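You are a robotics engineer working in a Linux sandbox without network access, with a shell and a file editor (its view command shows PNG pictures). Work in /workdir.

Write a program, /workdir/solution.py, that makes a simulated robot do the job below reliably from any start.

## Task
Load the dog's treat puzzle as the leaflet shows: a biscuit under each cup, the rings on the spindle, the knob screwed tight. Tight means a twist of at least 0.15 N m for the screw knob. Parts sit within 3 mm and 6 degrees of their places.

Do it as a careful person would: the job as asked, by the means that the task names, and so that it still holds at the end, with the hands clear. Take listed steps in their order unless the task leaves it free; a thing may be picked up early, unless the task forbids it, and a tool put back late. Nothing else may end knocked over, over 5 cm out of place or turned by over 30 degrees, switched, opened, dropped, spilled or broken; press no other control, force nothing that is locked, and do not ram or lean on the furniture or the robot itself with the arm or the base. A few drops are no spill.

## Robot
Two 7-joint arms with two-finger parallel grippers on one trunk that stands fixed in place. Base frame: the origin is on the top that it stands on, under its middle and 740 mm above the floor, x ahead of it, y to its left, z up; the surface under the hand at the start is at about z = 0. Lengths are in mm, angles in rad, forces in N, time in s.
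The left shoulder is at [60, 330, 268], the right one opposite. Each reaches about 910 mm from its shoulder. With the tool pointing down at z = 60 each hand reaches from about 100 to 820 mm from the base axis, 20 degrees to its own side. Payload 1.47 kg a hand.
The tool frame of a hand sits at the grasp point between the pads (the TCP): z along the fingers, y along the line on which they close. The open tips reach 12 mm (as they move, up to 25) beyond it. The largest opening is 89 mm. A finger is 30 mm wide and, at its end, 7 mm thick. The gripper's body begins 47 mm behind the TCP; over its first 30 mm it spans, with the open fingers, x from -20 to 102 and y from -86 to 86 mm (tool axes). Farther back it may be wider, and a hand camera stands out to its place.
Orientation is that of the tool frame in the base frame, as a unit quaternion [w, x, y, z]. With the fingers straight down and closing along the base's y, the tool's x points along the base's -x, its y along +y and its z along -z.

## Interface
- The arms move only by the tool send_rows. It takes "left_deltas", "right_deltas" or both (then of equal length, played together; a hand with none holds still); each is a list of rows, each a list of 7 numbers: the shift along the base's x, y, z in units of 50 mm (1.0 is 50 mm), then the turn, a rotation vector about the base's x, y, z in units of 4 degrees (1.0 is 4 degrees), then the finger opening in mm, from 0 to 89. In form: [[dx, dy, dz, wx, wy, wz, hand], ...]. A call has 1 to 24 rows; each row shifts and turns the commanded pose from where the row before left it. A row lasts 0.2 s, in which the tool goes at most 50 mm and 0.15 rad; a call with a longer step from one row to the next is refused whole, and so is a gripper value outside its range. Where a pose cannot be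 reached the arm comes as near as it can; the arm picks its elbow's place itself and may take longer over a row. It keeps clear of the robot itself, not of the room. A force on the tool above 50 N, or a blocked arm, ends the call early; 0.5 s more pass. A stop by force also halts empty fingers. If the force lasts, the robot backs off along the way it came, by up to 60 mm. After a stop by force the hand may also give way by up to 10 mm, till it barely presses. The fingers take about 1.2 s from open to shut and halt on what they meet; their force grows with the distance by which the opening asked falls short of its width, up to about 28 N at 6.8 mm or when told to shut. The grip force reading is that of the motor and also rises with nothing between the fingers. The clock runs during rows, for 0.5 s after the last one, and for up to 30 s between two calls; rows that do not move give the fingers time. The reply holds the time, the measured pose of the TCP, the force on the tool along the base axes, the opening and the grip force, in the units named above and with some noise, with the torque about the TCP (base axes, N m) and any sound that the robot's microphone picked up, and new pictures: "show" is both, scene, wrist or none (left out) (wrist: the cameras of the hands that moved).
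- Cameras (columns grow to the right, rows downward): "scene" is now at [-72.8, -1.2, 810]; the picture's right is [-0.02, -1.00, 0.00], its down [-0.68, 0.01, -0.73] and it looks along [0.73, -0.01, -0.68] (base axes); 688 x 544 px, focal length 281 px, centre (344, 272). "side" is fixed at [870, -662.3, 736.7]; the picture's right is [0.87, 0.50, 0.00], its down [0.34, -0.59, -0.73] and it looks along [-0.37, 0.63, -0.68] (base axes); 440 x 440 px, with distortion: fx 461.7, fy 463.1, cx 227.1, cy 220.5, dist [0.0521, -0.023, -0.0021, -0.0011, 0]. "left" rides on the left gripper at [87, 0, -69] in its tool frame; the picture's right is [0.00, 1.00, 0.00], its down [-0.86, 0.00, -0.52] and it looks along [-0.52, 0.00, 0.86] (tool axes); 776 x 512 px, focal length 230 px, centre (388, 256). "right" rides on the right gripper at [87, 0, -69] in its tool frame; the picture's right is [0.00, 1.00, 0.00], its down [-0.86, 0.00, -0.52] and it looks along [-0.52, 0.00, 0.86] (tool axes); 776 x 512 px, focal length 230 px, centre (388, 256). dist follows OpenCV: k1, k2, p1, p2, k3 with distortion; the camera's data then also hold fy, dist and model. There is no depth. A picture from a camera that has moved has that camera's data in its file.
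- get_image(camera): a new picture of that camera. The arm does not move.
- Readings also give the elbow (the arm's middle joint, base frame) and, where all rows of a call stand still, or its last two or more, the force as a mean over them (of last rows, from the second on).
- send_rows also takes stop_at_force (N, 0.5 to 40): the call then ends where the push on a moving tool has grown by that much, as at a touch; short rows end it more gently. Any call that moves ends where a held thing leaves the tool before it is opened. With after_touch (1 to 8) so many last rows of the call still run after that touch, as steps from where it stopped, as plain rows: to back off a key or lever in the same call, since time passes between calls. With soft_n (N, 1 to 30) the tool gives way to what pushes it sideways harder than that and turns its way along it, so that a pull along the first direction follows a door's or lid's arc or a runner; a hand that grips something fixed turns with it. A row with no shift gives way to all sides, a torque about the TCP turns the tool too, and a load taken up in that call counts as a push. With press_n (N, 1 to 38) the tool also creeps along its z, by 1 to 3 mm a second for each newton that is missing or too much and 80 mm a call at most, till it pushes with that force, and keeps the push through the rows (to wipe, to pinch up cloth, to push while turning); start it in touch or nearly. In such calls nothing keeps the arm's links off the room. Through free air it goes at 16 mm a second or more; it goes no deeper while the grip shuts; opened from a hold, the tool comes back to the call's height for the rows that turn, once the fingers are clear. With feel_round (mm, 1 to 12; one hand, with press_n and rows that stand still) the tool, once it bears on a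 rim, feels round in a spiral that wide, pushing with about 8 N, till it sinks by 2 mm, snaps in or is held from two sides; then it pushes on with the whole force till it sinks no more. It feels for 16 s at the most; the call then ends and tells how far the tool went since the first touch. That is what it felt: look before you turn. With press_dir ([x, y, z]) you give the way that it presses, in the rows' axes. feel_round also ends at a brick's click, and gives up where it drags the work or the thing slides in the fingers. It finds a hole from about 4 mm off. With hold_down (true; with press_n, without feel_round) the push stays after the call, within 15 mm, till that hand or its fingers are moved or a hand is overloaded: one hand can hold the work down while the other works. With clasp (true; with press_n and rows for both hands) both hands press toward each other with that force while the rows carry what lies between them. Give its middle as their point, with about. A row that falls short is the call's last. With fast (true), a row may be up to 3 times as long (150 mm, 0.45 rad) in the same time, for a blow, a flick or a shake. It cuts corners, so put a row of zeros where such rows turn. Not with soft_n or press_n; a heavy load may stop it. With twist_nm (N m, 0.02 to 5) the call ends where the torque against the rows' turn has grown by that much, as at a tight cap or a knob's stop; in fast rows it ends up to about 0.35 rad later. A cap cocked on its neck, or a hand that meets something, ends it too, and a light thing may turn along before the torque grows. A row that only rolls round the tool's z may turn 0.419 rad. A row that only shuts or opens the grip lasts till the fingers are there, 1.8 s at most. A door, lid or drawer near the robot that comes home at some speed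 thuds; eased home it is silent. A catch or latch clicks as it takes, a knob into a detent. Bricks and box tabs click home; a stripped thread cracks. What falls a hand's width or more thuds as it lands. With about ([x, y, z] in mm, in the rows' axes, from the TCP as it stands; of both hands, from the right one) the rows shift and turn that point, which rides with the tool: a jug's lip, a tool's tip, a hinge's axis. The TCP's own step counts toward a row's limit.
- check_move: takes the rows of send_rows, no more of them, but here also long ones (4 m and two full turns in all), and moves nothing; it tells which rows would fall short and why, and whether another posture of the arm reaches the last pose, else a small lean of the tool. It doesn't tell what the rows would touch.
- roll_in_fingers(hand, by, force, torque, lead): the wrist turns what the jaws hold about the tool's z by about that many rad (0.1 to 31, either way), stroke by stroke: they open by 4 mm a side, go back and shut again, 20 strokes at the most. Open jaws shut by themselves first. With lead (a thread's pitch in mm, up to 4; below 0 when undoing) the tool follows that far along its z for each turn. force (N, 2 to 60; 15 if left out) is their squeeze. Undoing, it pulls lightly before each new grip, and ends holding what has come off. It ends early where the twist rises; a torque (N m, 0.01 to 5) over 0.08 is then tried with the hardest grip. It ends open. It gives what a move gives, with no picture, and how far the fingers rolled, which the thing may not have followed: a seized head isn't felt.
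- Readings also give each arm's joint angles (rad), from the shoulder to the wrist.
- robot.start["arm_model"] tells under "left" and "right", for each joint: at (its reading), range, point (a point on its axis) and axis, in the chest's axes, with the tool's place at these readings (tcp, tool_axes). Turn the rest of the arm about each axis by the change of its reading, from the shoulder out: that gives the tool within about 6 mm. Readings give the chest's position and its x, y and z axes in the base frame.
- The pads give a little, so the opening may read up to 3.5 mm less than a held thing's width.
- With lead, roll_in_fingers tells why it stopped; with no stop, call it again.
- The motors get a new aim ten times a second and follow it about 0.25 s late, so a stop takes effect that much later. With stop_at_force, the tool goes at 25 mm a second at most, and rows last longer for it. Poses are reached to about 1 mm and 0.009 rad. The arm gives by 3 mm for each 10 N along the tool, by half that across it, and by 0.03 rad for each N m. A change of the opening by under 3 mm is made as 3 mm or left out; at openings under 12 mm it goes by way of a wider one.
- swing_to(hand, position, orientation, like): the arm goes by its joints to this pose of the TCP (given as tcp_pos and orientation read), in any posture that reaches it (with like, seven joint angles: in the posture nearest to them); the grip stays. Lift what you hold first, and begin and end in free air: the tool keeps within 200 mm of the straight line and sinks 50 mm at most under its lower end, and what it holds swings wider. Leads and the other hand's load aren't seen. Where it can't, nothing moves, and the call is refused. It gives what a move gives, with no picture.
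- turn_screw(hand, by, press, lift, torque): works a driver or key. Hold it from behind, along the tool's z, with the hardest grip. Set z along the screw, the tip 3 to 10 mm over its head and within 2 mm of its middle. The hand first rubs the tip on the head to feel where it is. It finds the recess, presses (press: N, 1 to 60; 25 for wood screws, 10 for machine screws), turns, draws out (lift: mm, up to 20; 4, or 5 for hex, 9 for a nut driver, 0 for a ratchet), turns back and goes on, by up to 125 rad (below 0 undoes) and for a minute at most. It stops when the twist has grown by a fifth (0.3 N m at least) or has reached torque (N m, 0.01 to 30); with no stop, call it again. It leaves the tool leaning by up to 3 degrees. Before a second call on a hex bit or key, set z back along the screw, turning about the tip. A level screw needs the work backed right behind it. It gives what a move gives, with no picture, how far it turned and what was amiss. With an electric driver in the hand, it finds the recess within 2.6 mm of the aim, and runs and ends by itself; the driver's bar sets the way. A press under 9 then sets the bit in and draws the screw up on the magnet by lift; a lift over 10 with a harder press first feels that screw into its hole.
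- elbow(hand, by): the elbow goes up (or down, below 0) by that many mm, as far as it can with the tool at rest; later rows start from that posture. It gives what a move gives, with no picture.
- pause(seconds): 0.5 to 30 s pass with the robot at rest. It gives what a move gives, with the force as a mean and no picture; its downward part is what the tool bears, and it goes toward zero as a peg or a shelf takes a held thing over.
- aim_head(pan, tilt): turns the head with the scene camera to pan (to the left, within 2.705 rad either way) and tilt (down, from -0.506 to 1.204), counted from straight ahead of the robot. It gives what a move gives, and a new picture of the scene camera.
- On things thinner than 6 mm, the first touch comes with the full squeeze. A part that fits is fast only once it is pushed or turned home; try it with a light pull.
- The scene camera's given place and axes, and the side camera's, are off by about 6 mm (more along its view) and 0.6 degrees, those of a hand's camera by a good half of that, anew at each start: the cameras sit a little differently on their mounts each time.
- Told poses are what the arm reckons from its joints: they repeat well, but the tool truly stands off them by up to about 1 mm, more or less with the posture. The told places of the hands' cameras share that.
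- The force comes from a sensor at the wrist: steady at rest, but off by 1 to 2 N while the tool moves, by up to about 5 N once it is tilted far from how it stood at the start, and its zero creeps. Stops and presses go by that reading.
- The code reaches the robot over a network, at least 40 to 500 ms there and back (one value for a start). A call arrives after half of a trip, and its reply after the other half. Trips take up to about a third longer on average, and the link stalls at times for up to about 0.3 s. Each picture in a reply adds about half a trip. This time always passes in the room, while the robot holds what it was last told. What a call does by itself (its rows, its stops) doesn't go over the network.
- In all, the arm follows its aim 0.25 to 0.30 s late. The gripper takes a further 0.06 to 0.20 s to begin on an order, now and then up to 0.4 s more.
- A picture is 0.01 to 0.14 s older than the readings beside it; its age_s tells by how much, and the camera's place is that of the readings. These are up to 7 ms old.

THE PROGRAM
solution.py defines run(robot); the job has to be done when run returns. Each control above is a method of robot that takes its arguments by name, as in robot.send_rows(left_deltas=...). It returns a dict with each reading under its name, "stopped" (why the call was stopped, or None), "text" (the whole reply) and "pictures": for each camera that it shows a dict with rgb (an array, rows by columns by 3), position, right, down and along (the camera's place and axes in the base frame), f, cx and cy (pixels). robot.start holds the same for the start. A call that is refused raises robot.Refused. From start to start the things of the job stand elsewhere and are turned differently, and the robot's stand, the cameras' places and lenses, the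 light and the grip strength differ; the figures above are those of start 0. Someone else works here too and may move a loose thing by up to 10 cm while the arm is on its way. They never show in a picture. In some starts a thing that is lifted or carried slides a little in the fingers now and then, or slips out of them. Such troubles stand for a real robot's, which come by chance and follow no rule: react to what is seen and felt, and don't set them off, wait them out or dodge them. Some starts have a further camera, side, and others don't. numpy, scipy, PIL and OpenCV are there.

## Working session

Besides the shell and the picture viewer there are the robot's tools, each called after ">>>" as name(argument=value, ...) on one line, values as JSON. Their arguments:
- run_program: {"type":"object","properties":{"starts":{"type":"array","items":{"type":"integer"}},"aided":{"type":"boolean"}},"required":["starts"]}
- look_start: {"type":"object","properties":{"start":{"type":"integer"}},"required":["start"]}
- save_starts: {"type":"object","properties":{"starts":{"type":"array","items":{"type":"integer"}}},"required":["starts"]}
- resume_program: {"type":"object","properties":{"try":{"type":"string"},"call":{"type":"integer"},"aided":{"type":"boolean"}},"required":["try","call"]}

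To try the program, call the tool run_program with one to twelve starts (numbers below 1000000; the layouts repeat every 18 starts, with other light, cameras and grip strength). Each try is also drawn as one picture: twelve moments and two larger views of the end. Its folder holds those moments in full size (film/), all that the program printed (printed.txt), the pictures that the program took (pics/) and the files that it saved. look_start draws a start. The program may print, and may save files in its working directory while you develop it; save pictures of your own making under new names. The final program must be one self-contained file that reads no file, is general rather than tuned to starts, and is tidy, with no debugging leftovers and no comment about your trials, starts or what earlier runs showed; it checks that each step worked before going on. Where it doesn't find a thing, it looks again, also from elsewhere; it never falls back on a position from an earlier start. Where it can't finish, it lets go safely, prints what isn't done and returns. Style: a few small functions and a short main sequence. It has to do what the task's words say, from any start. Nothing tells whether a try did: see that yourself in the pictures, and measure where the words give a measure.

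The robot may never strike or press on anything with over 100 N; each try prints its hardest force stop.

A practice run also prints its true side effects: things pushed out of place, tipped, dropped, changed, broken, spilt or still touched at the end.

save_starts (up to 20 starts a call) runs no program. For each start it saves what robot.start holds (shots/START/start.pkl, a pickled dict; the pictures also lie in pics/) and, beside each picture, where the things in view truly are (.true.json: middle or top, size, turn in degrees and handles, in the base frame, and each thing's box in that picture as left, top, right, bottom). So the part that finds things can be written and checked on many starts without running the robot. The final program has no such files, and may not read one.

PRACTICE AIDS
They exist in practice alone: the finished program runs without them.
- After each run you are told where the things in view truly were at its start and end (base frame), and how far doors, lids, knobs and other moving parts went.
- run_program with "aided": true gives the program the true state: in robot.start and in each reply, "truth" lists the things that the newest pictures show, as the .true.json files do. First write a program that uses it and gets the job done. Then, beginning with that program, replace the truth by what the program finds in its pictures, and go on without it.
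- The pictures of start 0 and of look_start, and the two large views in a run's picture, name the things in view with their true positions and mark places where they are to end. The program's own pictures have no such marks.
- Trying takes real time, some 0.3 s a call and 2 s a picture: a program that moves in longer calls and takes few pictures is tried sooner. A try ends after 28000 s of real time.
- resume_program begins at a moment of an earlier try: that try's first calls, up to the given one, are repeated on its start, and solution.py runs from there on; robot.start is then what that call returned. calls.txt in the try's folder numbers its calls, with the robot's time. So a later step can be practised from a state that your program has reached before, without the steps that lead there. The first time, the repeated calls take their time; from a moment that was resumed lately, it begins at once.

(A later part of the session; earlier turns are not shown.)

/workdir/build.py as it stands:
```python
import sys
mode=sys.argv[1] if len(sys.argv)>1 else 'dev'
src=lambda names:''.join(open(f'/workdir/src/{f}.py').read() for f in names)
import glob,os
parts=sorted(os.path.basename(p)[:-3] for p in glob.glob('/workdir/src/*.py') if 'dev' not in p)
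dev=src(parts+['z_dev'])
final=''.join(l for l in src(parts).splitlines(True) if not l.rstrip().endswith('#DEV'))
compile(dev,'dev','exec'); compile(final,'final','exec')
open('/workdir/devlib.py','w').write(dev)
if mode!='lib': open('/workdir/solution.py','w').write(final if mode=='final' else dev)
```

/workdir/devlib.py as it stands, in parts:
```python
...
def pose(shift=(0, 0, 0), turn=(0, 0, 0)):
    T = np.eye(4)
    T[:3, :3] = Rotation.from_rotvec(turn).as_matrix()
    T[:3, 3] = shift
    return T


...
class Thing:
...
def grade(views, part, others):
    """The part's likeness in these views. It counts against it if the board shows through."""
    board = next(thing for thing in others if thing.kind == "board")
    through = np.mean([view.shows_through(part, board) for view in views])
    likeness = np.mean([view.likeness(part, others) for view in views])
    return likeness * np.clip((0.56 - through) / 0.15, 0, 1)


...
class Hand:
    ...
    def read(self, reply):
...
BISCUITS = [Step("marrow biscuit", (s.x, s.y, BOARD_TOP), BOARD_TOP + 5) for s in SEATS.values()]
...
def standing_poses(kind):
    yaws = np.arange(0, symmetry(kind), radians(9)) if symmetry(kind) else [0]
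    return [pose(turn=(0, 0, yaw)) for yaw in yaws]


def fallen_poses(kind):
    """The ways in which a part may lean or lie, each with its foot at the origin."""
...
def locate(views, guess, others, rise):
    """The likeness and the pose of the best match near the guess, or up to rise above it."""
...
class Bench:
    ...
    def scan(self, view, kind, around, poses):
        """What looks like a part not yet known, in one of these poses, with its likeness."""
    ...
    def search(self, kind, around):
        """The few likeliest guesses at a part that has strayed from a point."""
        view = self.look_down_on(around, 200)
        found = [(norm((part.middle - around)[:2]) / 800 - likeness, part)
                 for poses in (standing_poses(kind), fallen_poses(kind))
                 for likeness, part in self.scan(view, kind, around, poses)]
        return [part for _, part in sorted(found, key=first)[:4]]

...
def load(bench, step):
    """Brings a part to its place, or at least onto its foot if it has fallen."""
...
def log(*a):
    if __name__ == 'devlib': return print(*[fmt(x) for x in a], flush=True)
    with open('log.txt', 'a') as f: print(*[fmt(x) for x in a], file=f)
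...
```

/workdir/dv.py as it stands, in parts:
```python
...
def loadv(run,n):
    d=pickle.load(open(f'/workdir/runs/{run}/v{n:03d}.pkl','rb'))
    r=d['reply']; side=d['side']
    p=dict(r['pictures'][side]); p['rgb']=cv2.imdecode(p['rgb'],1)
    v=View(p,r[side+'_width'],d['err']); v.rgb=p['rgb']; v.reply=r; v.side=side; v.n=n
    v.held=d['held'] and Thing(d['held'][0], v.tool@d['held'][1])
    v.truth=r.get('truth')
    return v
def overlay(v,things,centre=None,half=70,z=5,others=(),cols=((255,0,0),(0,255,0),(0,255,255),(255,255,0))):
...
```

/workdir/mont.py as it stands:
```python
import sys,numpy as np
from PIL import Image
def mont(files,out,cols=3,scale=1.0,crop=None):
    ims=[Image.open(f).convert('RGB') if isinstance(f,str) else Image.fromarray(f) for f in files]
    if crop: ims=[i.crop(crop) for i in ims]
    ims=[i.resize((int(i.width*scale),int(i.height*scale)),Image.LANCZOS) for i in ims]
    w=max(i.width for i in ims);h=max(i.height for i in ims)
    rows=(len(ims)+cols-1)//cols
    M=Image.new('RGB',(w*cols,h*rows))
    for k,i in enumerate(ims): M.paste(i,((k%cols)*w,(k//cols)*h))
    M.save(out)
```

```bash
cd /workdir && grep -v "roll\|tray\|cand\|calib" runs/027_start101/log.txt | cut -c1-170 | grep -B42 -A8 "TROUBLE"; echo ======; grep -v "roll\|tray\|cand\|calib\|squeeze" runs/027_start108/log.txt | cut -c1-170 | grep -B14 -A6 "felt" | head -80
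```

```text
  grip 19.60 6.80 [0.51 0.00 34.71] (-0.20 -0.10 0.20)
   held v14 [0.00 0.00 -0.41] [-0.03 -0.79 -0.00] like 0.42 0.42 w 19.60 6.70 
   board v14 [488.34 -106.23 -0.03] [-0.07 -0.01 -0.00] like 0.85
   off [-0.26 0.47 -13.40] [-0.25 0.08 0.00]
   held v15 [0.00 0.23 -0.25] [0.02 -0.42 0.00] like 0.41 0.41 w 19.60 7.10 
   board v15 [488.68 -106.06 0.01] [-0.07 -0.01 -0.00] like 0.76
   off [0.92 0.12 -0.61] [0.24 0.04 0.00]
   held v16 [0.00 0.23 -0.24] [0.01 -0.42 0.00] like 0.37 0.37 w 19.60 6.90 
   board v16 [488.52 -106.43 -0.02] [-0.08 -0.00 0.00] like 0.76
   off [-0.06 0.28 -0.49] [-0.25 0.06 0.00]
   stop stopped in row 11 (right hand): the force on the tool changed by as much as was asked; the [435.56 -199.04 56.31] (-0.30 -0.10 0.70)
  insert gap 0.89 [-0.56 0.08 -0.89] (-0.30 -0.10 0.70) 19.60 7.10
   board v17 [488.44 -106.26 -0.01] [-0.09 -0.04 0.01] like 0.89
   locate (v17 v18) marrow biscuit [435.54 -199.06 31.13] moved [0.28 -0.43 0.42] tilt 1.33 like 0.70 
  check [0.28 -0.43 0.42] 1.33
STEP marrow biscuit (98 42 20.60) 0 t 117.60 j1 (0.42 0.56)
   locate (v19 v20) marrow biscuit [585.95 -481.75 14.19] moved [0.23 0.57 0.53] tilt 0.51 like 0.77 
  plan 0.12 right [180.00 0.00] (0.00 14.00 0.00) gap 17.45 end 
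  pre v21 [585.97 -481.80 4.15] [-0.00 -0.04 -0.01] like 0.75 
   squeeze 17.40 19.60 6.30
  grip 19.60 6.30 [0.26 -0.00 35.06] (-0.40 -0.10 0.00)
   held v22 [0.00 0.13 1.19] [0.01 -0.85 0.00] like 0.53 0.53 w 19.60 5.90 
   board v22 [488.35 -106.43 0.32] [-0.10 0.01 0.01] like 0.81
   off [-0.49 -0.19 -74.72] [0.19 0.35 -0.00]
   held v23 [0.00 0.12 1.46] [0.00 -0.03 -0.00] like 0.49 0.49 w 19.60 5.70 
   board v23 [488.31 -106.30 0.17] [-0.10 -0.03 -0.01] like 0.88
   off [0.08 -0.43 -1.21] [0.21 0.34 -0.00]
   stop stopped in row 10 (right hand): the force on the tool changed by as much as was asked; the [458.19 -3.43 59.65] (0.00 -0.10 0.10)
  insert gap 4.01 [-0.32 -0.73 -4.01] (0.00 -0.10 0.10) 19.60 5.80
   held v24 [0.00 -0.19 -0.01] [-0.08 -0.98 -0.02] like 0.32 0.32 w 19.60 5.60 
   board v24 [488.50 -106.17 0.31] [-0.07 -0.03 -0.02] like 0.88
   off [-0.13 -0.58 1.95] [0.16 -0.14 0.00]
   stop stopped in row 7 (right hand): the force on the tool changed by as much as was asked; the  [458.21 -3.85 59.97] (-0.30 -0.10 0.20)
  insert gap 4.15 [-0.13 -0.18 -4.15] (-0.30 -0.10 0.20) 19.60 6.60
   held v25 [0.00 -0.16 0.04] [-0.07 -0.54 -0.01] like 0.30 0.30 w 19.60 5.60 
   board v25 [488.44 -106.10 0.23] [-0.07 -0.04 0.01] like 0.88
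   off [-0.02 0.03 2.02] [-0.32 -0.13 0.00]
   held v26 [0.00 -0.20 0.24] [-0.09 -0.32 -0.01] like 0.30 0.30 w 19.60 6.10 
   board v26 [488.20 -106.11 0.08] [-0.08 -0.04 -0.00] like 0.89
   off [0.08 -0.06 0.04] [0.19 0.35 -0.00]
   stop stopped in row 8 (right hand): the force on the tool changed by as much as was asked; the  [458.49 -3.91 59.73] (-0.40 0.00 0.10)
  insert gap 4.16 [-0.72 -0.06 -4.16] (-0.40 0.00 0.10) 19.60 6.00
TROUBLE the marrow biscuit does not go in [458.19 -4.11 63.53]
   stop stopped in row 9 (right hand): the force on the tool changed by as much as was asked; the  [585.59 -481.11 42.43] (0.00 -0.20 0.20)
   board v27 [488.36 -106.21 0.39] [0.01 -0.09 0.02] like 0.84
   locate (v27 v28) marrow biscuit [459.18 -2.76 31.74] moved [1.16 1.23 0.77] tilt 3.49 like 0.00 
   locate (v27 v28 v29 v30) marrow biscuit [456.63 -2.22 24.55] moved [-1.39 1.77 -6.41] tilt 95.54 like 0.14 
STEP marrow biscuit (98 42 20.60) 1 t 193.40 j1 (0.42 0.70)
   locate (v31 v32) marrow biscuit [585.48 -481.33 14.17] moved [-0.30 -0.08 0.17] tilt 0.43 like 0.78 
  plan 0.12 right [180.00 0.00] (0.00 14.00 0.00) gap 17.67 end 
  pre v33 [585.51 -481.46 4.27] [0.02 -0.12 0.16] like 0.72 
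======
STEP chew ring (0 0 38.50) 0 t 586.80 j1 (-0.03 0.32)
   locate (v88 v89) chew ring [551.79 171.06 9.61] moved [-0.10 -0.14 -0.03] tilt 0.29 like 0.84 
  plan 1.66 left [105.00 0.00] (0.00 14.00 0.00) gap 6.14 end 
  pre v90 [551.84 171.12 3.93] [0.07 0.06 0.35] like 0.80 
  grip 48.90 6.50 [-0.55 0.00 25.88] (0.30 -0.30 0.40)
   held v91 [-0.03 -0.25 -0.04] [0.05 0.67 -0.01] like 0.75 0.75 w 48.90 6.70 
   board v91 [491.38 -83.05 0.06] [0.03 -0.04 0.28] like 0.59
   off [-1.10 -0.42 -9.75] [0.06 -0.13 0.00]
   held v92 [-0.03 -0.24 -0.05] [0.04 0.65 -0.01] like 0.76 0.76 w 48.90 6.10 
   board v92 [491.25 -82.66 -0.27] [0.04 -0.06 -0.04] like 0.65
   off [-0.17 -0.16 -0.38] [0.04 -0.12 0.00]
   stop stopped in row 21 (left hand): the force on the tool changed by as much as was asked; the  [491.84 -83.20 100.29] (0.50 0.20 0.50)
  insert gap 36.18 [-0.27 0.24 -36.18] (0.50 0.20 0.50) 49.90 10.10
   stop stopped in row 2 (left hand): it sank and bears again, or is held from two sides; the comm [492.64 -83.30 64.39] (0.30 0.20 0.50)
  felt (stopped in row 2 (left hand): it sank and bears again, or is held from two sides; the commanded pose is now the measured one)
   stop stopped in row 2 (left hand): the force on the tool changed by as much as was asked; the c [492.84 -83.70 64.29] (0.50 -0.10 0.40)
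  insert gap 0.18 [-0.20 0.40 -0.18] (0.50 -0.10 0.40) 49.90 9.20
   board v93 [491.59 -82.86 -0.56] [-0.20 -0.24 -0.20] like 0.64
   locate (v93 v94) chew ring [492.81 -83.77 44.41] moved [1.41 -1.07 0.46] tilt 0.16 like 0.85 
  check [1.41 -1.07 0.46] 0.16
STEP ring biscuit (0 0 50.50) 0 t 648.80 j1 (0.49 -0.10)
--
STEP chew ring (0 0 62.50) 0 t 706.60 j1 (-0.02 0.29)
   locate (v102 v103) chew ring [543.97 273.70 9.39] moved [0.26 -0.30 -0.01] tilt 0.09 like 0.85 
  plan 0.11 left [175.00 0.00] (0.00 14.00 0.00) gap 16.39 end 
  pre v104 [543.98 273.79 3.62] [0.00 0.10 0.23] like 0.86 
  grip 48.40 5.20 [-0.13 0.00 24.00] (0.80 -0.10 -0.10)
   held v105 [-0.03 -0.13 -0.25] [0.05 0.51 -0.01] like 0.78 0.78 w 48.40 5.40 
   board v105 [491.42 -82.78 -0.20] [0.03 -0.05 0.18] like 0.66
   off [-0.84 0.69 -11.38] [0.43 -0.14 0.00]
   held v106 [-0.03 -0.10 -0.32] [-0.02 0.35 0.00] like 0.77 0.77 w 48.40 4.80 
   board v106 [491.09 -82.80 -0.36] [-0.01 0.01 0.04] like 0.62
   off [-0.24 0.14 -0.22] [-0.07 0.32 0.00]
   stop stopped in row 16 (left hand): the force on the tool changed by as much as was asked; the  [491.71 -82.69 101.56] (1.40 -1.60 -1.60)
  insert gap 15.42 [-0.54 -0.16 -15.42] (1.40 -1.60 -1.60) 49.10 8.70
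   stop stopped in row 2 (left hand): it sank and bears again, or is held from two sides; the comm [491.21 -84.49 86.16] (0.40 0.90 0.40)
  felt (stopped in row 2 (left hand): it sank and bears again, or is held from two sides; the commanded pose is now the measured one)
   stop stopped in row 2 (left hand): the force on the tool changed by as much as was asked; the c [491.41 -84.69 86.26] (0.50 0.50 -0.10)
  insert gap 0.12 [-0.20 0.20 -0.12] (0.50 0.50 -0.10) 49.10 8.00
   board v107 [491.56 -82.70 -0.66] [-0.25 -0.15 -0.16] like 0.65
   locate (v107 v108) chew ring [491.62 -84.50 68.44] moved [0.23 -2.09 0.60] tilt 0.08 like 0.78 
  check [0.23 -2.09 0.60] 0.08
STEP screw knob (0 0 74.50) 0 t 766.30 j1 (0.47 -0.12)
   locate (v109 v110) screw knob [536.25 359.49 17.30] moved [-0.00 0.21 -0.90] tilt 0.80 like 0.74 
  plan 0.08 left [185.00 0.00] (0.00 14.00 0.00) gap 19.87 end 
  pre v111 [536.40 359.48 3.71] [0.08 -0.03 0.41] like 0.63 
  grip 35.90 25.70 [0.28 -0.00 27.83] (0.50 -0.20 -0.10)
   held v112 [-0.01 -0.11 -0.93] [0.06 0.03 -0.00] like 0.57 0.57 w 35.60 24.50 
   board v112 [491.31 -82.52 -0.21] [0.00 0.00 0.19] like 0.65
   off [0.89 -0.30 -9.04] [0.12 0.38 0.00]
   held v113 [-0.01 -0.03 -0.95] [0.03 0.01 -0.00] like 0.56 0.56 w 35.60 24.50 
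   board v113 [491.05 -82.63 -0.32] [-0.03 0.04 0.01] like 0.64
   off [-0.08 -0.11 0.33] [-0.38 0.31 -0.00]
   stop stopped in row 9 (left hand): the force on the tool changed by as much as was asked; the c [490.79 -83.08 116.28] (1.00 -1.10 -1.30)
  insert gap 14.27 [0.12 0.69 -14.27] (1.00 -1.10 -1.30) 35.60 24.90
  felt ()
   stop stopped in row 3 (left hand): the force on the tool changed by as much as was asked; the c [482.79 -79.88 112.28] (-0.30 -2.30 -0.10)
  insert gap 10.27 [0.00 0.00 -10.27] (-0.30 -2.30 -0.10) 35.10 24.00
   board v114 [490.00 -82.67 -0.12] [-0.07 -0.08 0.10] like 0.28
   board v114 [483.81 -80.57 -0.14] [0.02 -0.01 0.27] like 0.75
   locate (v114 v115) screw knob [483.76 -80.47 98.99] moved [-0.04 0.13 1.63] tilt 0.42 like 0.68 
  check [-0.04 0.13 10.63] 0.42
```

```bash
cd /workdir && for s in 110 111 104; do echo == $s; grep "  twist\|  roll" runs/027_start$s/log.txt | tail -14 | grep -v "rolled: 2.79" | cut -c1-200; done; ls runs/027_start111 | grep -v "^v"; cat > t9.py <<'E'
import pickle,re,sys,numpy as np
from scipy.spatial.transform import Rotation as R
data={100:(90,39,0),101:(91,29,0),102:(91,36,0),103:(90,31,-2),104:(90,30,0),105:(90,30,0),106:(90,36,0),107:(90,33,0),108:(95,27,0),109:(90,35,0),110:(90,30,0),111:(86,34,0)}
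for s,(a,b,c) in data.items():
    L=open(f'runs/027_start{s}/log.txt').read()
    k=L[L.index('STEP screw knob'):]
    pre=re.search(r'pre v(\d+)',k).group(1); held=re.findall(r'held v(\d+)',k)[-1]
    def yaw(n):
        d=pickle.load(open(f'runs/027_start{s}/v{int(n):03d}.pkl','rb')); w,x,y,z=d['reply'][d['side']+'_orientation']; M=R.from_quat((x,y,z,w)).as_matrix(); return np.degrees(np.arctan2(-M[0,1],M[1,1]))
    carry=(yaw(held)-yaw(pre)+180)%360-180
    rolls=[float(x) for x in re.findall(r'rolled: ([\d.]+)',k)]
    print(s,'carry %.1f'%carry,'delta %.1f'%(b-a-carry-c),'rolled %.1f deg'%np.degrees(sum(rolls)),'twists',len(re.findall('  twist',k)))
E
python3 t9.py
```

```text
== 110
  roll 989.30 [458.89 -55.95 102.36] 0.02 52.80 [0.24 0.23 0.38 2.16 -0.12 0.76 -0.78] 541.80 the twist at the wrist rose to the torqu (fingers rolled: 1.518 strokes: 3)
  twist 0.10 (-0.10 0.30 1.50) -96.32 35.60
  twist 0.14 (0.10 0.40 0.10) -96.81 35.60
  twist 0.08 (-0.20 0.10 0.70) -97.87 35.60
  twist 0.10 (0.10 0.30 0.20) -98.60 35.60
  twist 0.12 (0.20 0.40 0.20) -99.33 35.60
  twist 0.06 (-0.30 0.20 0.60) -100.39 35.20
  twist 0.06 (-0.60 -0.10 1.60) -101.12 35.20
  twist 0.04 (-0.50 -0.30 1.70) -101.77 35.20
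  twist 0.19 (0.00 -0.10 0.30) -102.34 35.20
  twist 0.25 (0.30 0.20 0.90) -103.24 34.80
== 111
  roll 1127.90 [479.34 -24.59 104.51] -0.02 54.00 [0.26 0.34 0.40 2.01 -0.18 0.82 -0.78] 528.20 the twist at the wrist rose to the torqu (fingers rolled: 1.501 strokes: 3)
  twist 0.13 (0.30 0.90 0.30) -92.43 34.70
  twist 0.06 (1.70 2.10 0.20) -93.49 34.70
  twist 0.12 (-1.10 -0.10 2.10) -94.21 34.70
  twist 0.12 (-1.20 0.50 0.50) -95.11 34.70
  twist 0.01 (1.60 2.30 0.10) -95.59 34.70
  twist 0.14 (0.00 0.80 1.00) -96.49 34.70
  twist 0.15 (-0.90 0.20 2.10) -97.38 34.70
  twist 0.06 (0.10 1.40 0.20) -98.03 34.70
  twist 0.06 (0.90 1.00 0.40) -98.92 34.70
  twist 0.03 (1.40 1.80 0.10) -99.82 34.70
  twist 0.07 (-1.00 0.10 1.10) -100.14 34.70
  twist 0.23 (0.70 1.30 0.20) -100.87 34.70
== 104
  roll 958.00 [545.60 -105.75 102.24] 0.01 52.10 [0.28 0.37 0.16 1.95 -0.08 0.83 0.15] 522.90 the twist at the wrist rose to the torqu (fingers rolled: 1.466 strokes: 3)
  twist 0.13 (-1.00 -0.80 0.10) -161.47 35.30
  twist -0.02 (-0.10 -1.30 -0.60) -162.28 35.30
  twist 0.10 (-0.20 -1.00 -0.50) -162.86 34.80
  twist 0.40 (-1.50 -1.10 0.90) -163.68 34.80
calls.txt
film
film.png
log.txt
pics
printed.txt
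solution.py
100 carry -39.6 delta -11.4 rolled 2170.4 deg twists 1
101 carry -51.3 delta -10.7 rolled 2143.4 deg twists 3
102 carry -39.6 delta -15.4 rolled 2165.4 deg twists 1
103 carry -45.4 delta -11.6 rolled 2166.4 deg twists 1
104 carry -43.1 delta -16.9 rolled 2164.3 deg twists 4
105 carry -37.4 delta -22.6 rolled 2166.4 deg twists 1
106 carry -41.3 delta -12.7 rolled 2165.4 deg twists 1
107 carry -44.8 delta -12.2 rolled 2166.4 deg twists 4
108 carry 30.8 delta -98.8 rolled 2164.3 deg twists 3
109 carry -45.3 delta -9.7 rolled 2173.3 deg twists 1
110 carry -39.2 delta -20.8 rolled 2167.3 deg twists 10
111 carry -39.7 delta -12.3 rolled 2166.4 deg twists 12
```

```bash
cd /workdir && awk '/TROUBLE/{f=1} f' runs/027_start111/log.txt | grep -v "roll\|tray\|squeeze\|calib\|board v" | cut -c1-150 | head -60
```

```text
TROUBLE the marrow biscuit is not where it was [515.27 -282.43 65.11]
   locate (v35 v36) marrow biscuit [373.79 -20.49 30.31] moved [0.15 -0.75 -0.31] tilt 4.17 like 0.00 
   locate (v35 v36 v37 v38) marrow biscuit [374.14 -20.02 30.09] moved [0.50 -0.27 -0.54] tilt 3.79 like 0.00 
STEP marrow biscuit (98 -42 20.60) 1 t 254.30 j1 (-0.17 0.76)
   locate (v39 v40) marrow biscuit [513.86 -283.00 13.95] moved [-1.01 -0.28 0.43] tilt 0.28 like 0.00 
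   locate (v39 v40 v41 v42) marrow biscuit [515.28 -283.18 13.31] moved [0.41 -0.46 -0.21] tilt 0.20 like 0.00 
   cand v43 marrow biscuit [431.23 -375.17 13.78] 0.00 0.47 
   cand v43 marrow biscuit [430.06 -374.46 16.95] 30.00 0.61 
   cand v43 marrow biscuit [386.08 -83.84 29.70] 90.00 0.40 
   cand v43 marrow biscuit [391.64 -142.79 33.13] 60.00 0.56 
   cand v43 marrow biscuit [416.05 -139.43 33.41] 60.00 0.52 
   cand v43 marrow biscuit [384.18 -117.99 30.23] 90.00 0.46 
   cand v43 marrow biscuit [374.05 -101.75 32.54] 60.00 0.49 
   cand v43 marrow biscuit [433.29 -131.29 34.47] 60.00 0.37 
   cand v43 marrow biscuit [364.03 -73.82 33.85] 60.00 0.42 
   locate (v44 v45) marrow biscuit [422.19 -365.69 9.84] moved [-7.87 8.77 -7.11] tilt 94.29 like 0.45 
   locate (v44 v45 v46 v47) marrow biscuit [424.98 -372.34 11.16] moved [-5.09 2.12 -5.79] tilt 99.11 like 0.49 
  plan 6.03 right [-178.22 -24.00] (-10.00 14.00 0.00) gap 18.27 end 48.00
  pre v48 [414.95 -372.58 12.28] [-0.16 0.07 -0.47] like 0.19 
TROUBLE the marrow biscuit is not where it was [425.80 -372.28 57.37]
   locate (v49 v50) marrow biscuit [371.00 -12.52 25.00] moved [-2.72 7.22 -5.52] tilt 0.75 like 0.00 
   locate (v49 v50 v51 v52) marrow biscuit [374.48 -19.28 31.21] moved [0.75 0.46 0.69] tilt 4.95 like 0.00 
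STEP marrow biscuit (98 -42 20.60) 2 t 318.80 j1 (-0.17 0.74)
   locate (v53 v54) marrow biscuit [425.24 -372.64 9.81] moved [0.26 -0.30 -1.35] tilt 105.27 like 0.49 
   locate (v53 v54 v55 v56) marrow biscuit [422.66 -372.67 4.91] moved [-2.32 -0.33 -6.25] tilt 118.33 like 0.47 
  plan 15.01 right [-178.50 -24.00] (-10.00 14.00 0.00) gap 10.33 end 48.00
  pre v57 [413.61 -372.81 8.94] [-0.25 0.10 -0.72] like 0.21 
TROUBLE the marrow biscuit is not where it was [423.23 -372.14 47.38]
   locate (v58 v59) marrow biscuit [374.37 -20.31 29.91] moved [0.58 -0.64 -0.68] tilt 175.94 like 0.13 
   locate (v58 v59 v60 v61) marrow biscuit [374.33 -19.92 30.35] moved [0.55 -0.24 -0.23] tilt 3.83 like 0.00 
STEP marrow biscuit (98 -42 20.60) 3 t 364.60 j1 (-0.17 0.74)
   locate (v62 v63) marrow biscuit [421.74 -373.29 -0.42] moved [-0.91 -0.62 -5.34] tilt 111.33 like 0.46 
   locate (v62 v63 v64 v65) marrow biscuit [412.66 -383.49 7.21] moved [-10.00 -10.82 2.30] tilt 95.35 like 0.44 
   cand v66 marrow biscuit [427.83 -242.42 14.33] 0.00 0.81 
   cand v66 marrow biscuit [428.39 -242.70 14.02] 90.00 0.66 
   cand v66 marrow biscuit [405.14 -373.61 17.07] 60.00 0.56 
   cand v66 marrow biscuit [427.40 -381.54 13.67] 90.00 0.36 
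   cand v66 marrow biscuit [422.43 -364.30 13.82] 90.01 0.49 
   cand v66 marrow biscuit [444.71 -308.80 16.81] 30.00 0.41 
   locate (v67 v68) marrow biscuit [427.85 -242.20 14.45] moved [0.02 0.22 0.12] tilt 0.86 like 0.76 
  plan 1.60 right [165.00 0.00] (0.00 7.00 0.00) gap 7.76 end 
  pre v69 [427.90 -242.17 3.91] [0.01 0.02 -0.50] like 0.71 
  grip 19.60 5.70 [0.79 -0.00 34.43] (0.30 0.80 -0.30)
   held v70 [0.00 -0.31 0.57] [0.02 -0.11 0.00] like 0.57 0.57 w 19.60 5.40 
   off [-0.07 0.73 -24.08] [0.39 -0.02 -0.00]
   held v71 [0.00 -0.28 0.61] [0.02 -0.07 0.00] like 0.57 0.57 w 19.60 5.40 
   off [0.14 0.51 -1.26] [-0.12 -0.02 0.00]
   stop stopped in row 11 (right hand): the force on the tool changed by as much as was asked; the [373.68 -20.00 55.27] (0.20 0.80 0.00)
  insert gap 0.56 [-0.36 0.01 -0.56] (0.20 0.80 0.00) 19.60 5.60
   locate (v72 v73) marrow biscuit [374.12 -19.49 31.27] moved [0.32 0.14 0.70] tilt 0.53 like 0.67 
  check [0.32 0.14 0.70] 0.53
   locate (v74 v75) marrow biscuit [587.16 -29.21 31.15] moved [0.57 0.80 0.58] tilt 0.57 like 0.66 
  check [0.57 0.80 0.58] 0.57
   locate (v76 v77) marrow biscuit [402.79 -97.67 31.08] moved [-0.14 0.80 0.58] tilt 0.92 like 0.67 
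  check [-0.14 0.80 0.58] 0.92
   locate (v78 v79) marrow biscuit [558.63 49.78 31.51] moved [1.24 0.98 0.67] tilt 0.46 like 0.67 
  check [1.24 0.98 0.67] 0.46
STEP red cup (-98 42 20.60) 0 t 453.30 j1 (-0.17 0.66)
   locate (v80 v81) red cup [433.08 157.15 28.28] moved [0.10 -1.31 0.36] tilt 1.19 like 0.76 
  plan 0.08 left [155.00 0.00] (0.00 14.00 0.00) gap 21.81 end 
```

```bash
cd /workdir && cat dv.py; python3 - <<'E'
import pickle,cv2,numpy as np
ims=[]
for n in (43,66):
    d=pickle.load(open(f'runs/027_start111/v{n:03d}.pkl','rb')); p=d['reply']['pictures'][d['side']]
    im=cv2.imdecode(p['rgb'],1)[...,::-1].copy()
    X=np.array([427.8,-242.4,14])-p['position']; z=X@p['along']; u=(p['f']*(X@p['right'])/z+p['cx'],p['f']*(X@p['down'])/z+p['cy'])
    cv2.circle(im,(int(u[0]),int(u[1])),22,(0,0,255),1); ims.append(im); print(d['reply']['right_tcp_pos'],u)
cv2.imwrite('view/a.png',np.hstack(ims))
E
```

```text
import pickle, cv2, numpy as np, importlib, sys
import devlib as S
from devlib import *
from mont import mont
def loadv(run,n):
    d=pickle.load(open(f'/workdir/runs/{run}/v{n:03d}.pkl','rb'))
    r=d['reply']; side=d['side']
    p=dict(r['pictures'][side]); p['rgb']=cv2.imdecode(p['rgb'],1)
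    v=View(p,r[side+'_width'],d['err']); v.rgb=p['rgb']; v.reply=r; v.side=side; v.n=n
    v.held=d['held'] and Thing(d['held'][0], v.tool@d['held'][1])
    v.truth=r.get('truth')
    return v
def overlay(v,things,centre=None,half=70,z=5,others=(),cols=((255,0,0),(0,255,0),(0,255,255),(255,255,0))):
    c=v.project(things[0].middle if centre is None else np.array(centre,float))
    x0,y0=int(c[0]-half),int(c[1]-half)
    M=np.array([[z,0,-x0*z+(z-1)/2],[0,z,-y0*z+(z-1)/2]],float)
    im=cv2.warpAffine(v.rgb,M,(2*half*z,2*half*z),flags=cv2.INTER_CUBIC)
    for t,col in zip(things,cols*5):
        if t is None: continue
        pts,_=v.outline(t,others)
        for p in v.project(pts):
            q=M@np.r_[p,1]
            cv2.circle(im,(int(round(q[0])),int(round(q[1]))),1,col,-1)
    cv2.putText(im,f'v{v.n}',(5,20),0,0.6,(255,255,255),2)
    return im
[554.2, -277.9, 199.9] (np.float64(353.9764924814192), np.float64(289.6100846848187))
[461.8, -377.1, 200.3] (np.float64(285.0595598331108), np.float64(245.10913830235458))
```

View /workdir/view/a.png

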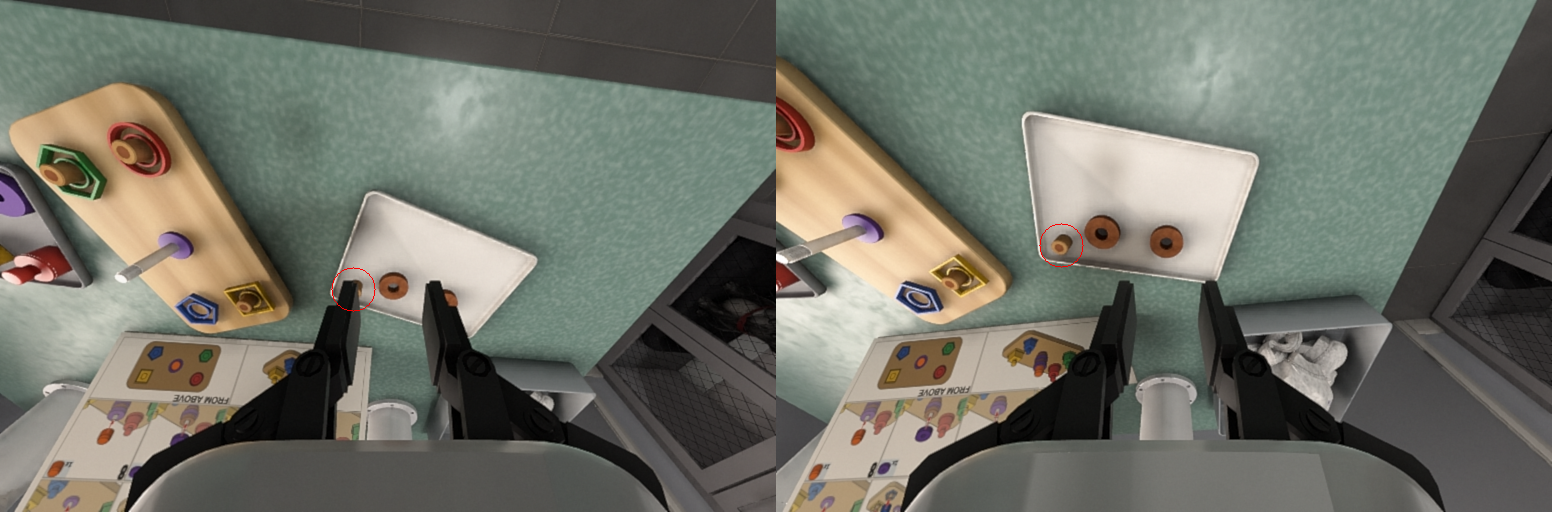

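```bash
cd /workdir && cat > t10.py <<'E'
from dv import *
import devlib as S
run='027_start111'
board=Thing('board',pose((480.2,-24.9,0),(0,0,radians(-160))))
V={n:loadv(run,n) for n in (43,44,45,46,47,53,54,55,56,66)}
rings=[Thing('ring biscuit',pose((x,y,3.7))) for x,y in ((413.4,-372.4),(436.2,-295.5))]
class B(Bench):
    def __init__(s): s.board=board; s.trays=[Thing('treat tray',pose((455,-343,0),(0,0,radians(74))))]; s.loose=list(rings); s.done=BISCUITS[:3]; s.bumps=[]
b=B()
fixed=b.fixed()
for n,ar in ((43,(515,-283,0)),(66,(421,-373,0))):
  for poses in standing_poses('marrow biscuit'),fallen_poses('marrow biscuit'):
    for like,part in list(b.scan(V[n],'marrow biscuit',np.array(ar),poses)):
        print('      with loose', round(grade([V[n]],part,fixed+rings),2))
g=Thing('marrow biscuit',pose((430,-374.5,8),(0,0.5,0)))
for vs in ((44,45),(44,45,46,47),(53,54)):
  for others in (fixed+rings[1:],fixed+rings):
    locate([V[n] for n in vs],g,others,10)
E
python3 build.py lib; python3 t10.py
```

```text
   cand 43 marrow biscuit [430.35 -375.53 13.14] 0.00 0.48 
      with loose 0.44
   cand 43 marrow biscuit [385.11 -86.20 30.53] 90.00 0.32 
   cand 43 marrow biscuit [430.05 -374.48 16.95] 30.00 0.61 
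   cand 43 marrow biscuit [389.74 -138.78 32.99] 60.00 0.59 
   cand 43 marrow biscuit [385.28 -118.46 29.62] 90.00 0.42 
   cand 43 marrow biscuit [414.96 -139.24 32.79] 60.00 0.53 
   cand 43 marrow biscuit [374.12 -101.97 32.62] 60.00 0.49 
   cand 43 marrow biscuit [364.10 -74.39 33.90] 60.00 0.41 
      with loose 0.32
      with loose 0.61
      with loose 0.59
      with loose 0.42
      with loose 0.53
      with loose 0.49
      with loose 0.41
   cand 66 marrow biscuit [427.49 -242.01 13.63] 0.00 0.81 
      with loose 0.81
   cand 66 marrow biscuit [427.98 -241.95 13.36] 90.00 0.65 
   cand 66 marrow biscuit [451.87 -301.86 13.35] 90.00 0.34 
   cand 66 marrow biscuit [427.59 -380.53 13.32] 90.00 0.36 
   cand 66 marrow biscuit [430.34 -309.65 16.76] 60.00 0.41 
      with loose 0.65
      with loose 0.34
      with loose 0.35
      with loose 0.4
   locate (44 45) marrow biscuit [422.33 -365.89 9.63] moved [-12.46 8.61 -7.14] tilt 94.89 like 0.48 
   locate (44 45) marrow biscuit [421.02 -364.80 9.93] moved [-13.77 9.70 -6.85] tilt 94.41 like 0.44 
   locate (44 45 46 47) marrow biscuit [420.16 -364.57 7.60] moved [-14.63 9.93 -9.18] tilt 98.40 like 0.43 
   locate (44 45 46 47) marrow biscuit [419.92 -364.41 8.96] moved [-14.87 10.09 -7.82] tilt 97.41 like 0.40 
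   locate (53 54) marrow biscuit [421.26 -365.10 9.34] moved [-13.54 9.40 -7.44] tilt 94.06 like 0.42 
   locate (53 54) marrow biscuit [421.37 -365.17 10.14] moved [-13.43 9.33 -6.64] tilt 94.19 like 0.42 
```

```bash
cd /workdir && ls runs | sed 's/_.*//' | uniq -c | tail -12 | tr '\n' ' '; echo; for r in runs/02[0-2]_*; do grep -h -B1 "  pre " $r/log.txt | grep -v "^--" | paste - - | grep "end [-0-9]" | sed 's/.*like //' | cut -c1-50; done | sort -n | head -40
```

```text
      1 015      12 016      12 017       1 018       3 019       3 020       1 021       3 022       6 023       6 025       2 026      12 027 
0.11 TRUE [1.99 -0.79 1.55] tilt 90
0.19 TRUE [2.27 1.65 4.24] tilt 90
0.21 TRUE [1.33 -0.94 10.39] tilt 0
0.22 TRUE [-39.11 313.73 25.55] tilt 150
0.25 TRUE [1.02 -0.60 9.75] tilt 0
0.25 TRUE [2.35 1.50 4.38] tilt 90
0.29 TRUE [-1.51 0.66 0.10] tilt 90
0.31 TRUE [2.02 343.01 25.38] tilt 150
0.35 TRUE [-0.02 -2.57 2.62] tilt 117
0.35 TRUE [2.32 2.40 4.71] tilt 90
0.38 TRUE [-0.77 -20.21 -6.52] tilt 117
0.38 TRUE [-5.55 3.32 -9.50] tilt 150
0.39 TRUE [-0.04 -2.47 2.45] tilt 117
0.40 TRUE [-1.38 -1.53 1.33] tilt 117
0.43 TRUE [-7.28 287.62 25.49] tilt 150
0.43 TRUE [1.24 -0.68 10.57] tilt 0
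0.46 TRUE [-0.87 -1.69 1.03] tilt 90
0.47 TRUE [-0.27 -1.92 3.07] tilt 117
0.47 TRUE [1.43 -0.60 10.02] tilt 0
0.47 TRUE [1.47 -0.67 10.77] tilt 0
0.50 TRUE [-1.53 0.69 0.12] tilt 180
0.50 TRUE [0.11 -1.22 9.17] tilt 0
0.51 TRUE [-0.34 -1.76 3.07] tilt 117
0.52 TRUE [-1.27 -2.04 -0.03] tilt 117
0.52 TRUE [-1.58 1.58 1.17] tilt 180
0.52 TRUE [10.78 255.01 25.16] tilt 150
0.53 TRUE [1.44 0.38 1.26] tilt 90
0.54 
0.54 TRUE [-0.25 -1.91 3.17] tilt 117
0.57 
0.57 TRUE [-0.90 -0.22 0.16] tilt 90
0.58 TRUE [-1.30 -1.09 -0.14] tilt 117
0.60 
0.60 TRUE [-0.92 -20.14 2.23] tilt 90
0.60 TRUE [-1.69 -1.38 -0.22] tilt 90
0.60 TRUE [1.11 -0.72 1.20] tilt 90
0.61 TRUE [-0.60 18.38 1.02] tilt 90
0.61 TRUE [-0.71 -1.25 0.11] tilt 90
0.61 TRUE [-0.72 -0.43 0.24] tilt 117
0.62 TRUE [-0.87 -0.48 0.01] tilt 117
```

```bash
cd /workdir && python3 - <<'E'
from dv import *
ims=[]
for n in (15,22,23,24,26,35):
    v=loadv('027_start101',n)
    ims.append(overlay(v,[v.held],half=50,z=5))
mont(ims,'view/a.png',3)
E
grep -A14 "pre v33" runs/027_start101/log.txt | cut -c1-150
```

```text
  pre v33 [585.51 -481.46 4.27] [0.02 -0.12 0.16] like 0.72 
   squeeze 17.40 19.60 5.10
  grip 19.60 5.10 [-0.17 -0.00 35.00] (-0.10 0.10 -0.10)
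   held v34 [0.00 0.02 0.07] [-0.03 -0.89 -0.01] like 0.47 0.47 w 19.60 5.80 
   board v34 [488.20 -106.46 0.24] [-0.10 0.01 -0.02] like 0.81
   off [0.22 0.03 -75.40] [-0.01 0.25 0.00]
   held v35 [0.00 0.01 0.19] [-0.03 -0.52 -0.00] like 0.44 0.44 w 19.60 5.70 
   board v35 [488.18 -106.27 0.15] [-0.11 -0.03 0.01] like 0.88
   off [-0.28 -0.14 0.11] [0.06 -0.08 -0.00]
   stop stopped in row 9 (right hand): the force on the tool changed by as much as was asked; the  [458.50 -3.75 56.53] (0.00 0.00 0.20)
  insert gap 0.99 [-0.48 -0.14 -0.99] (0.00 0.00 0.20) 19.60 5.90
   board v36 [488.20 -106.45 0.15] [-0.13 0.03 0.01] like 0.84
   locate (v36 v37) marrow biscuit [458.37 -4.11 30.95] moved [0.45 0.04 0.41] tilt 0.18 like 0.70 
  check [0.45 0.04 0.41] 0.18
STEP marrow biscuit (-98 -42 20.60) 0 t 239.90 j1 (0.42 0.69)
```

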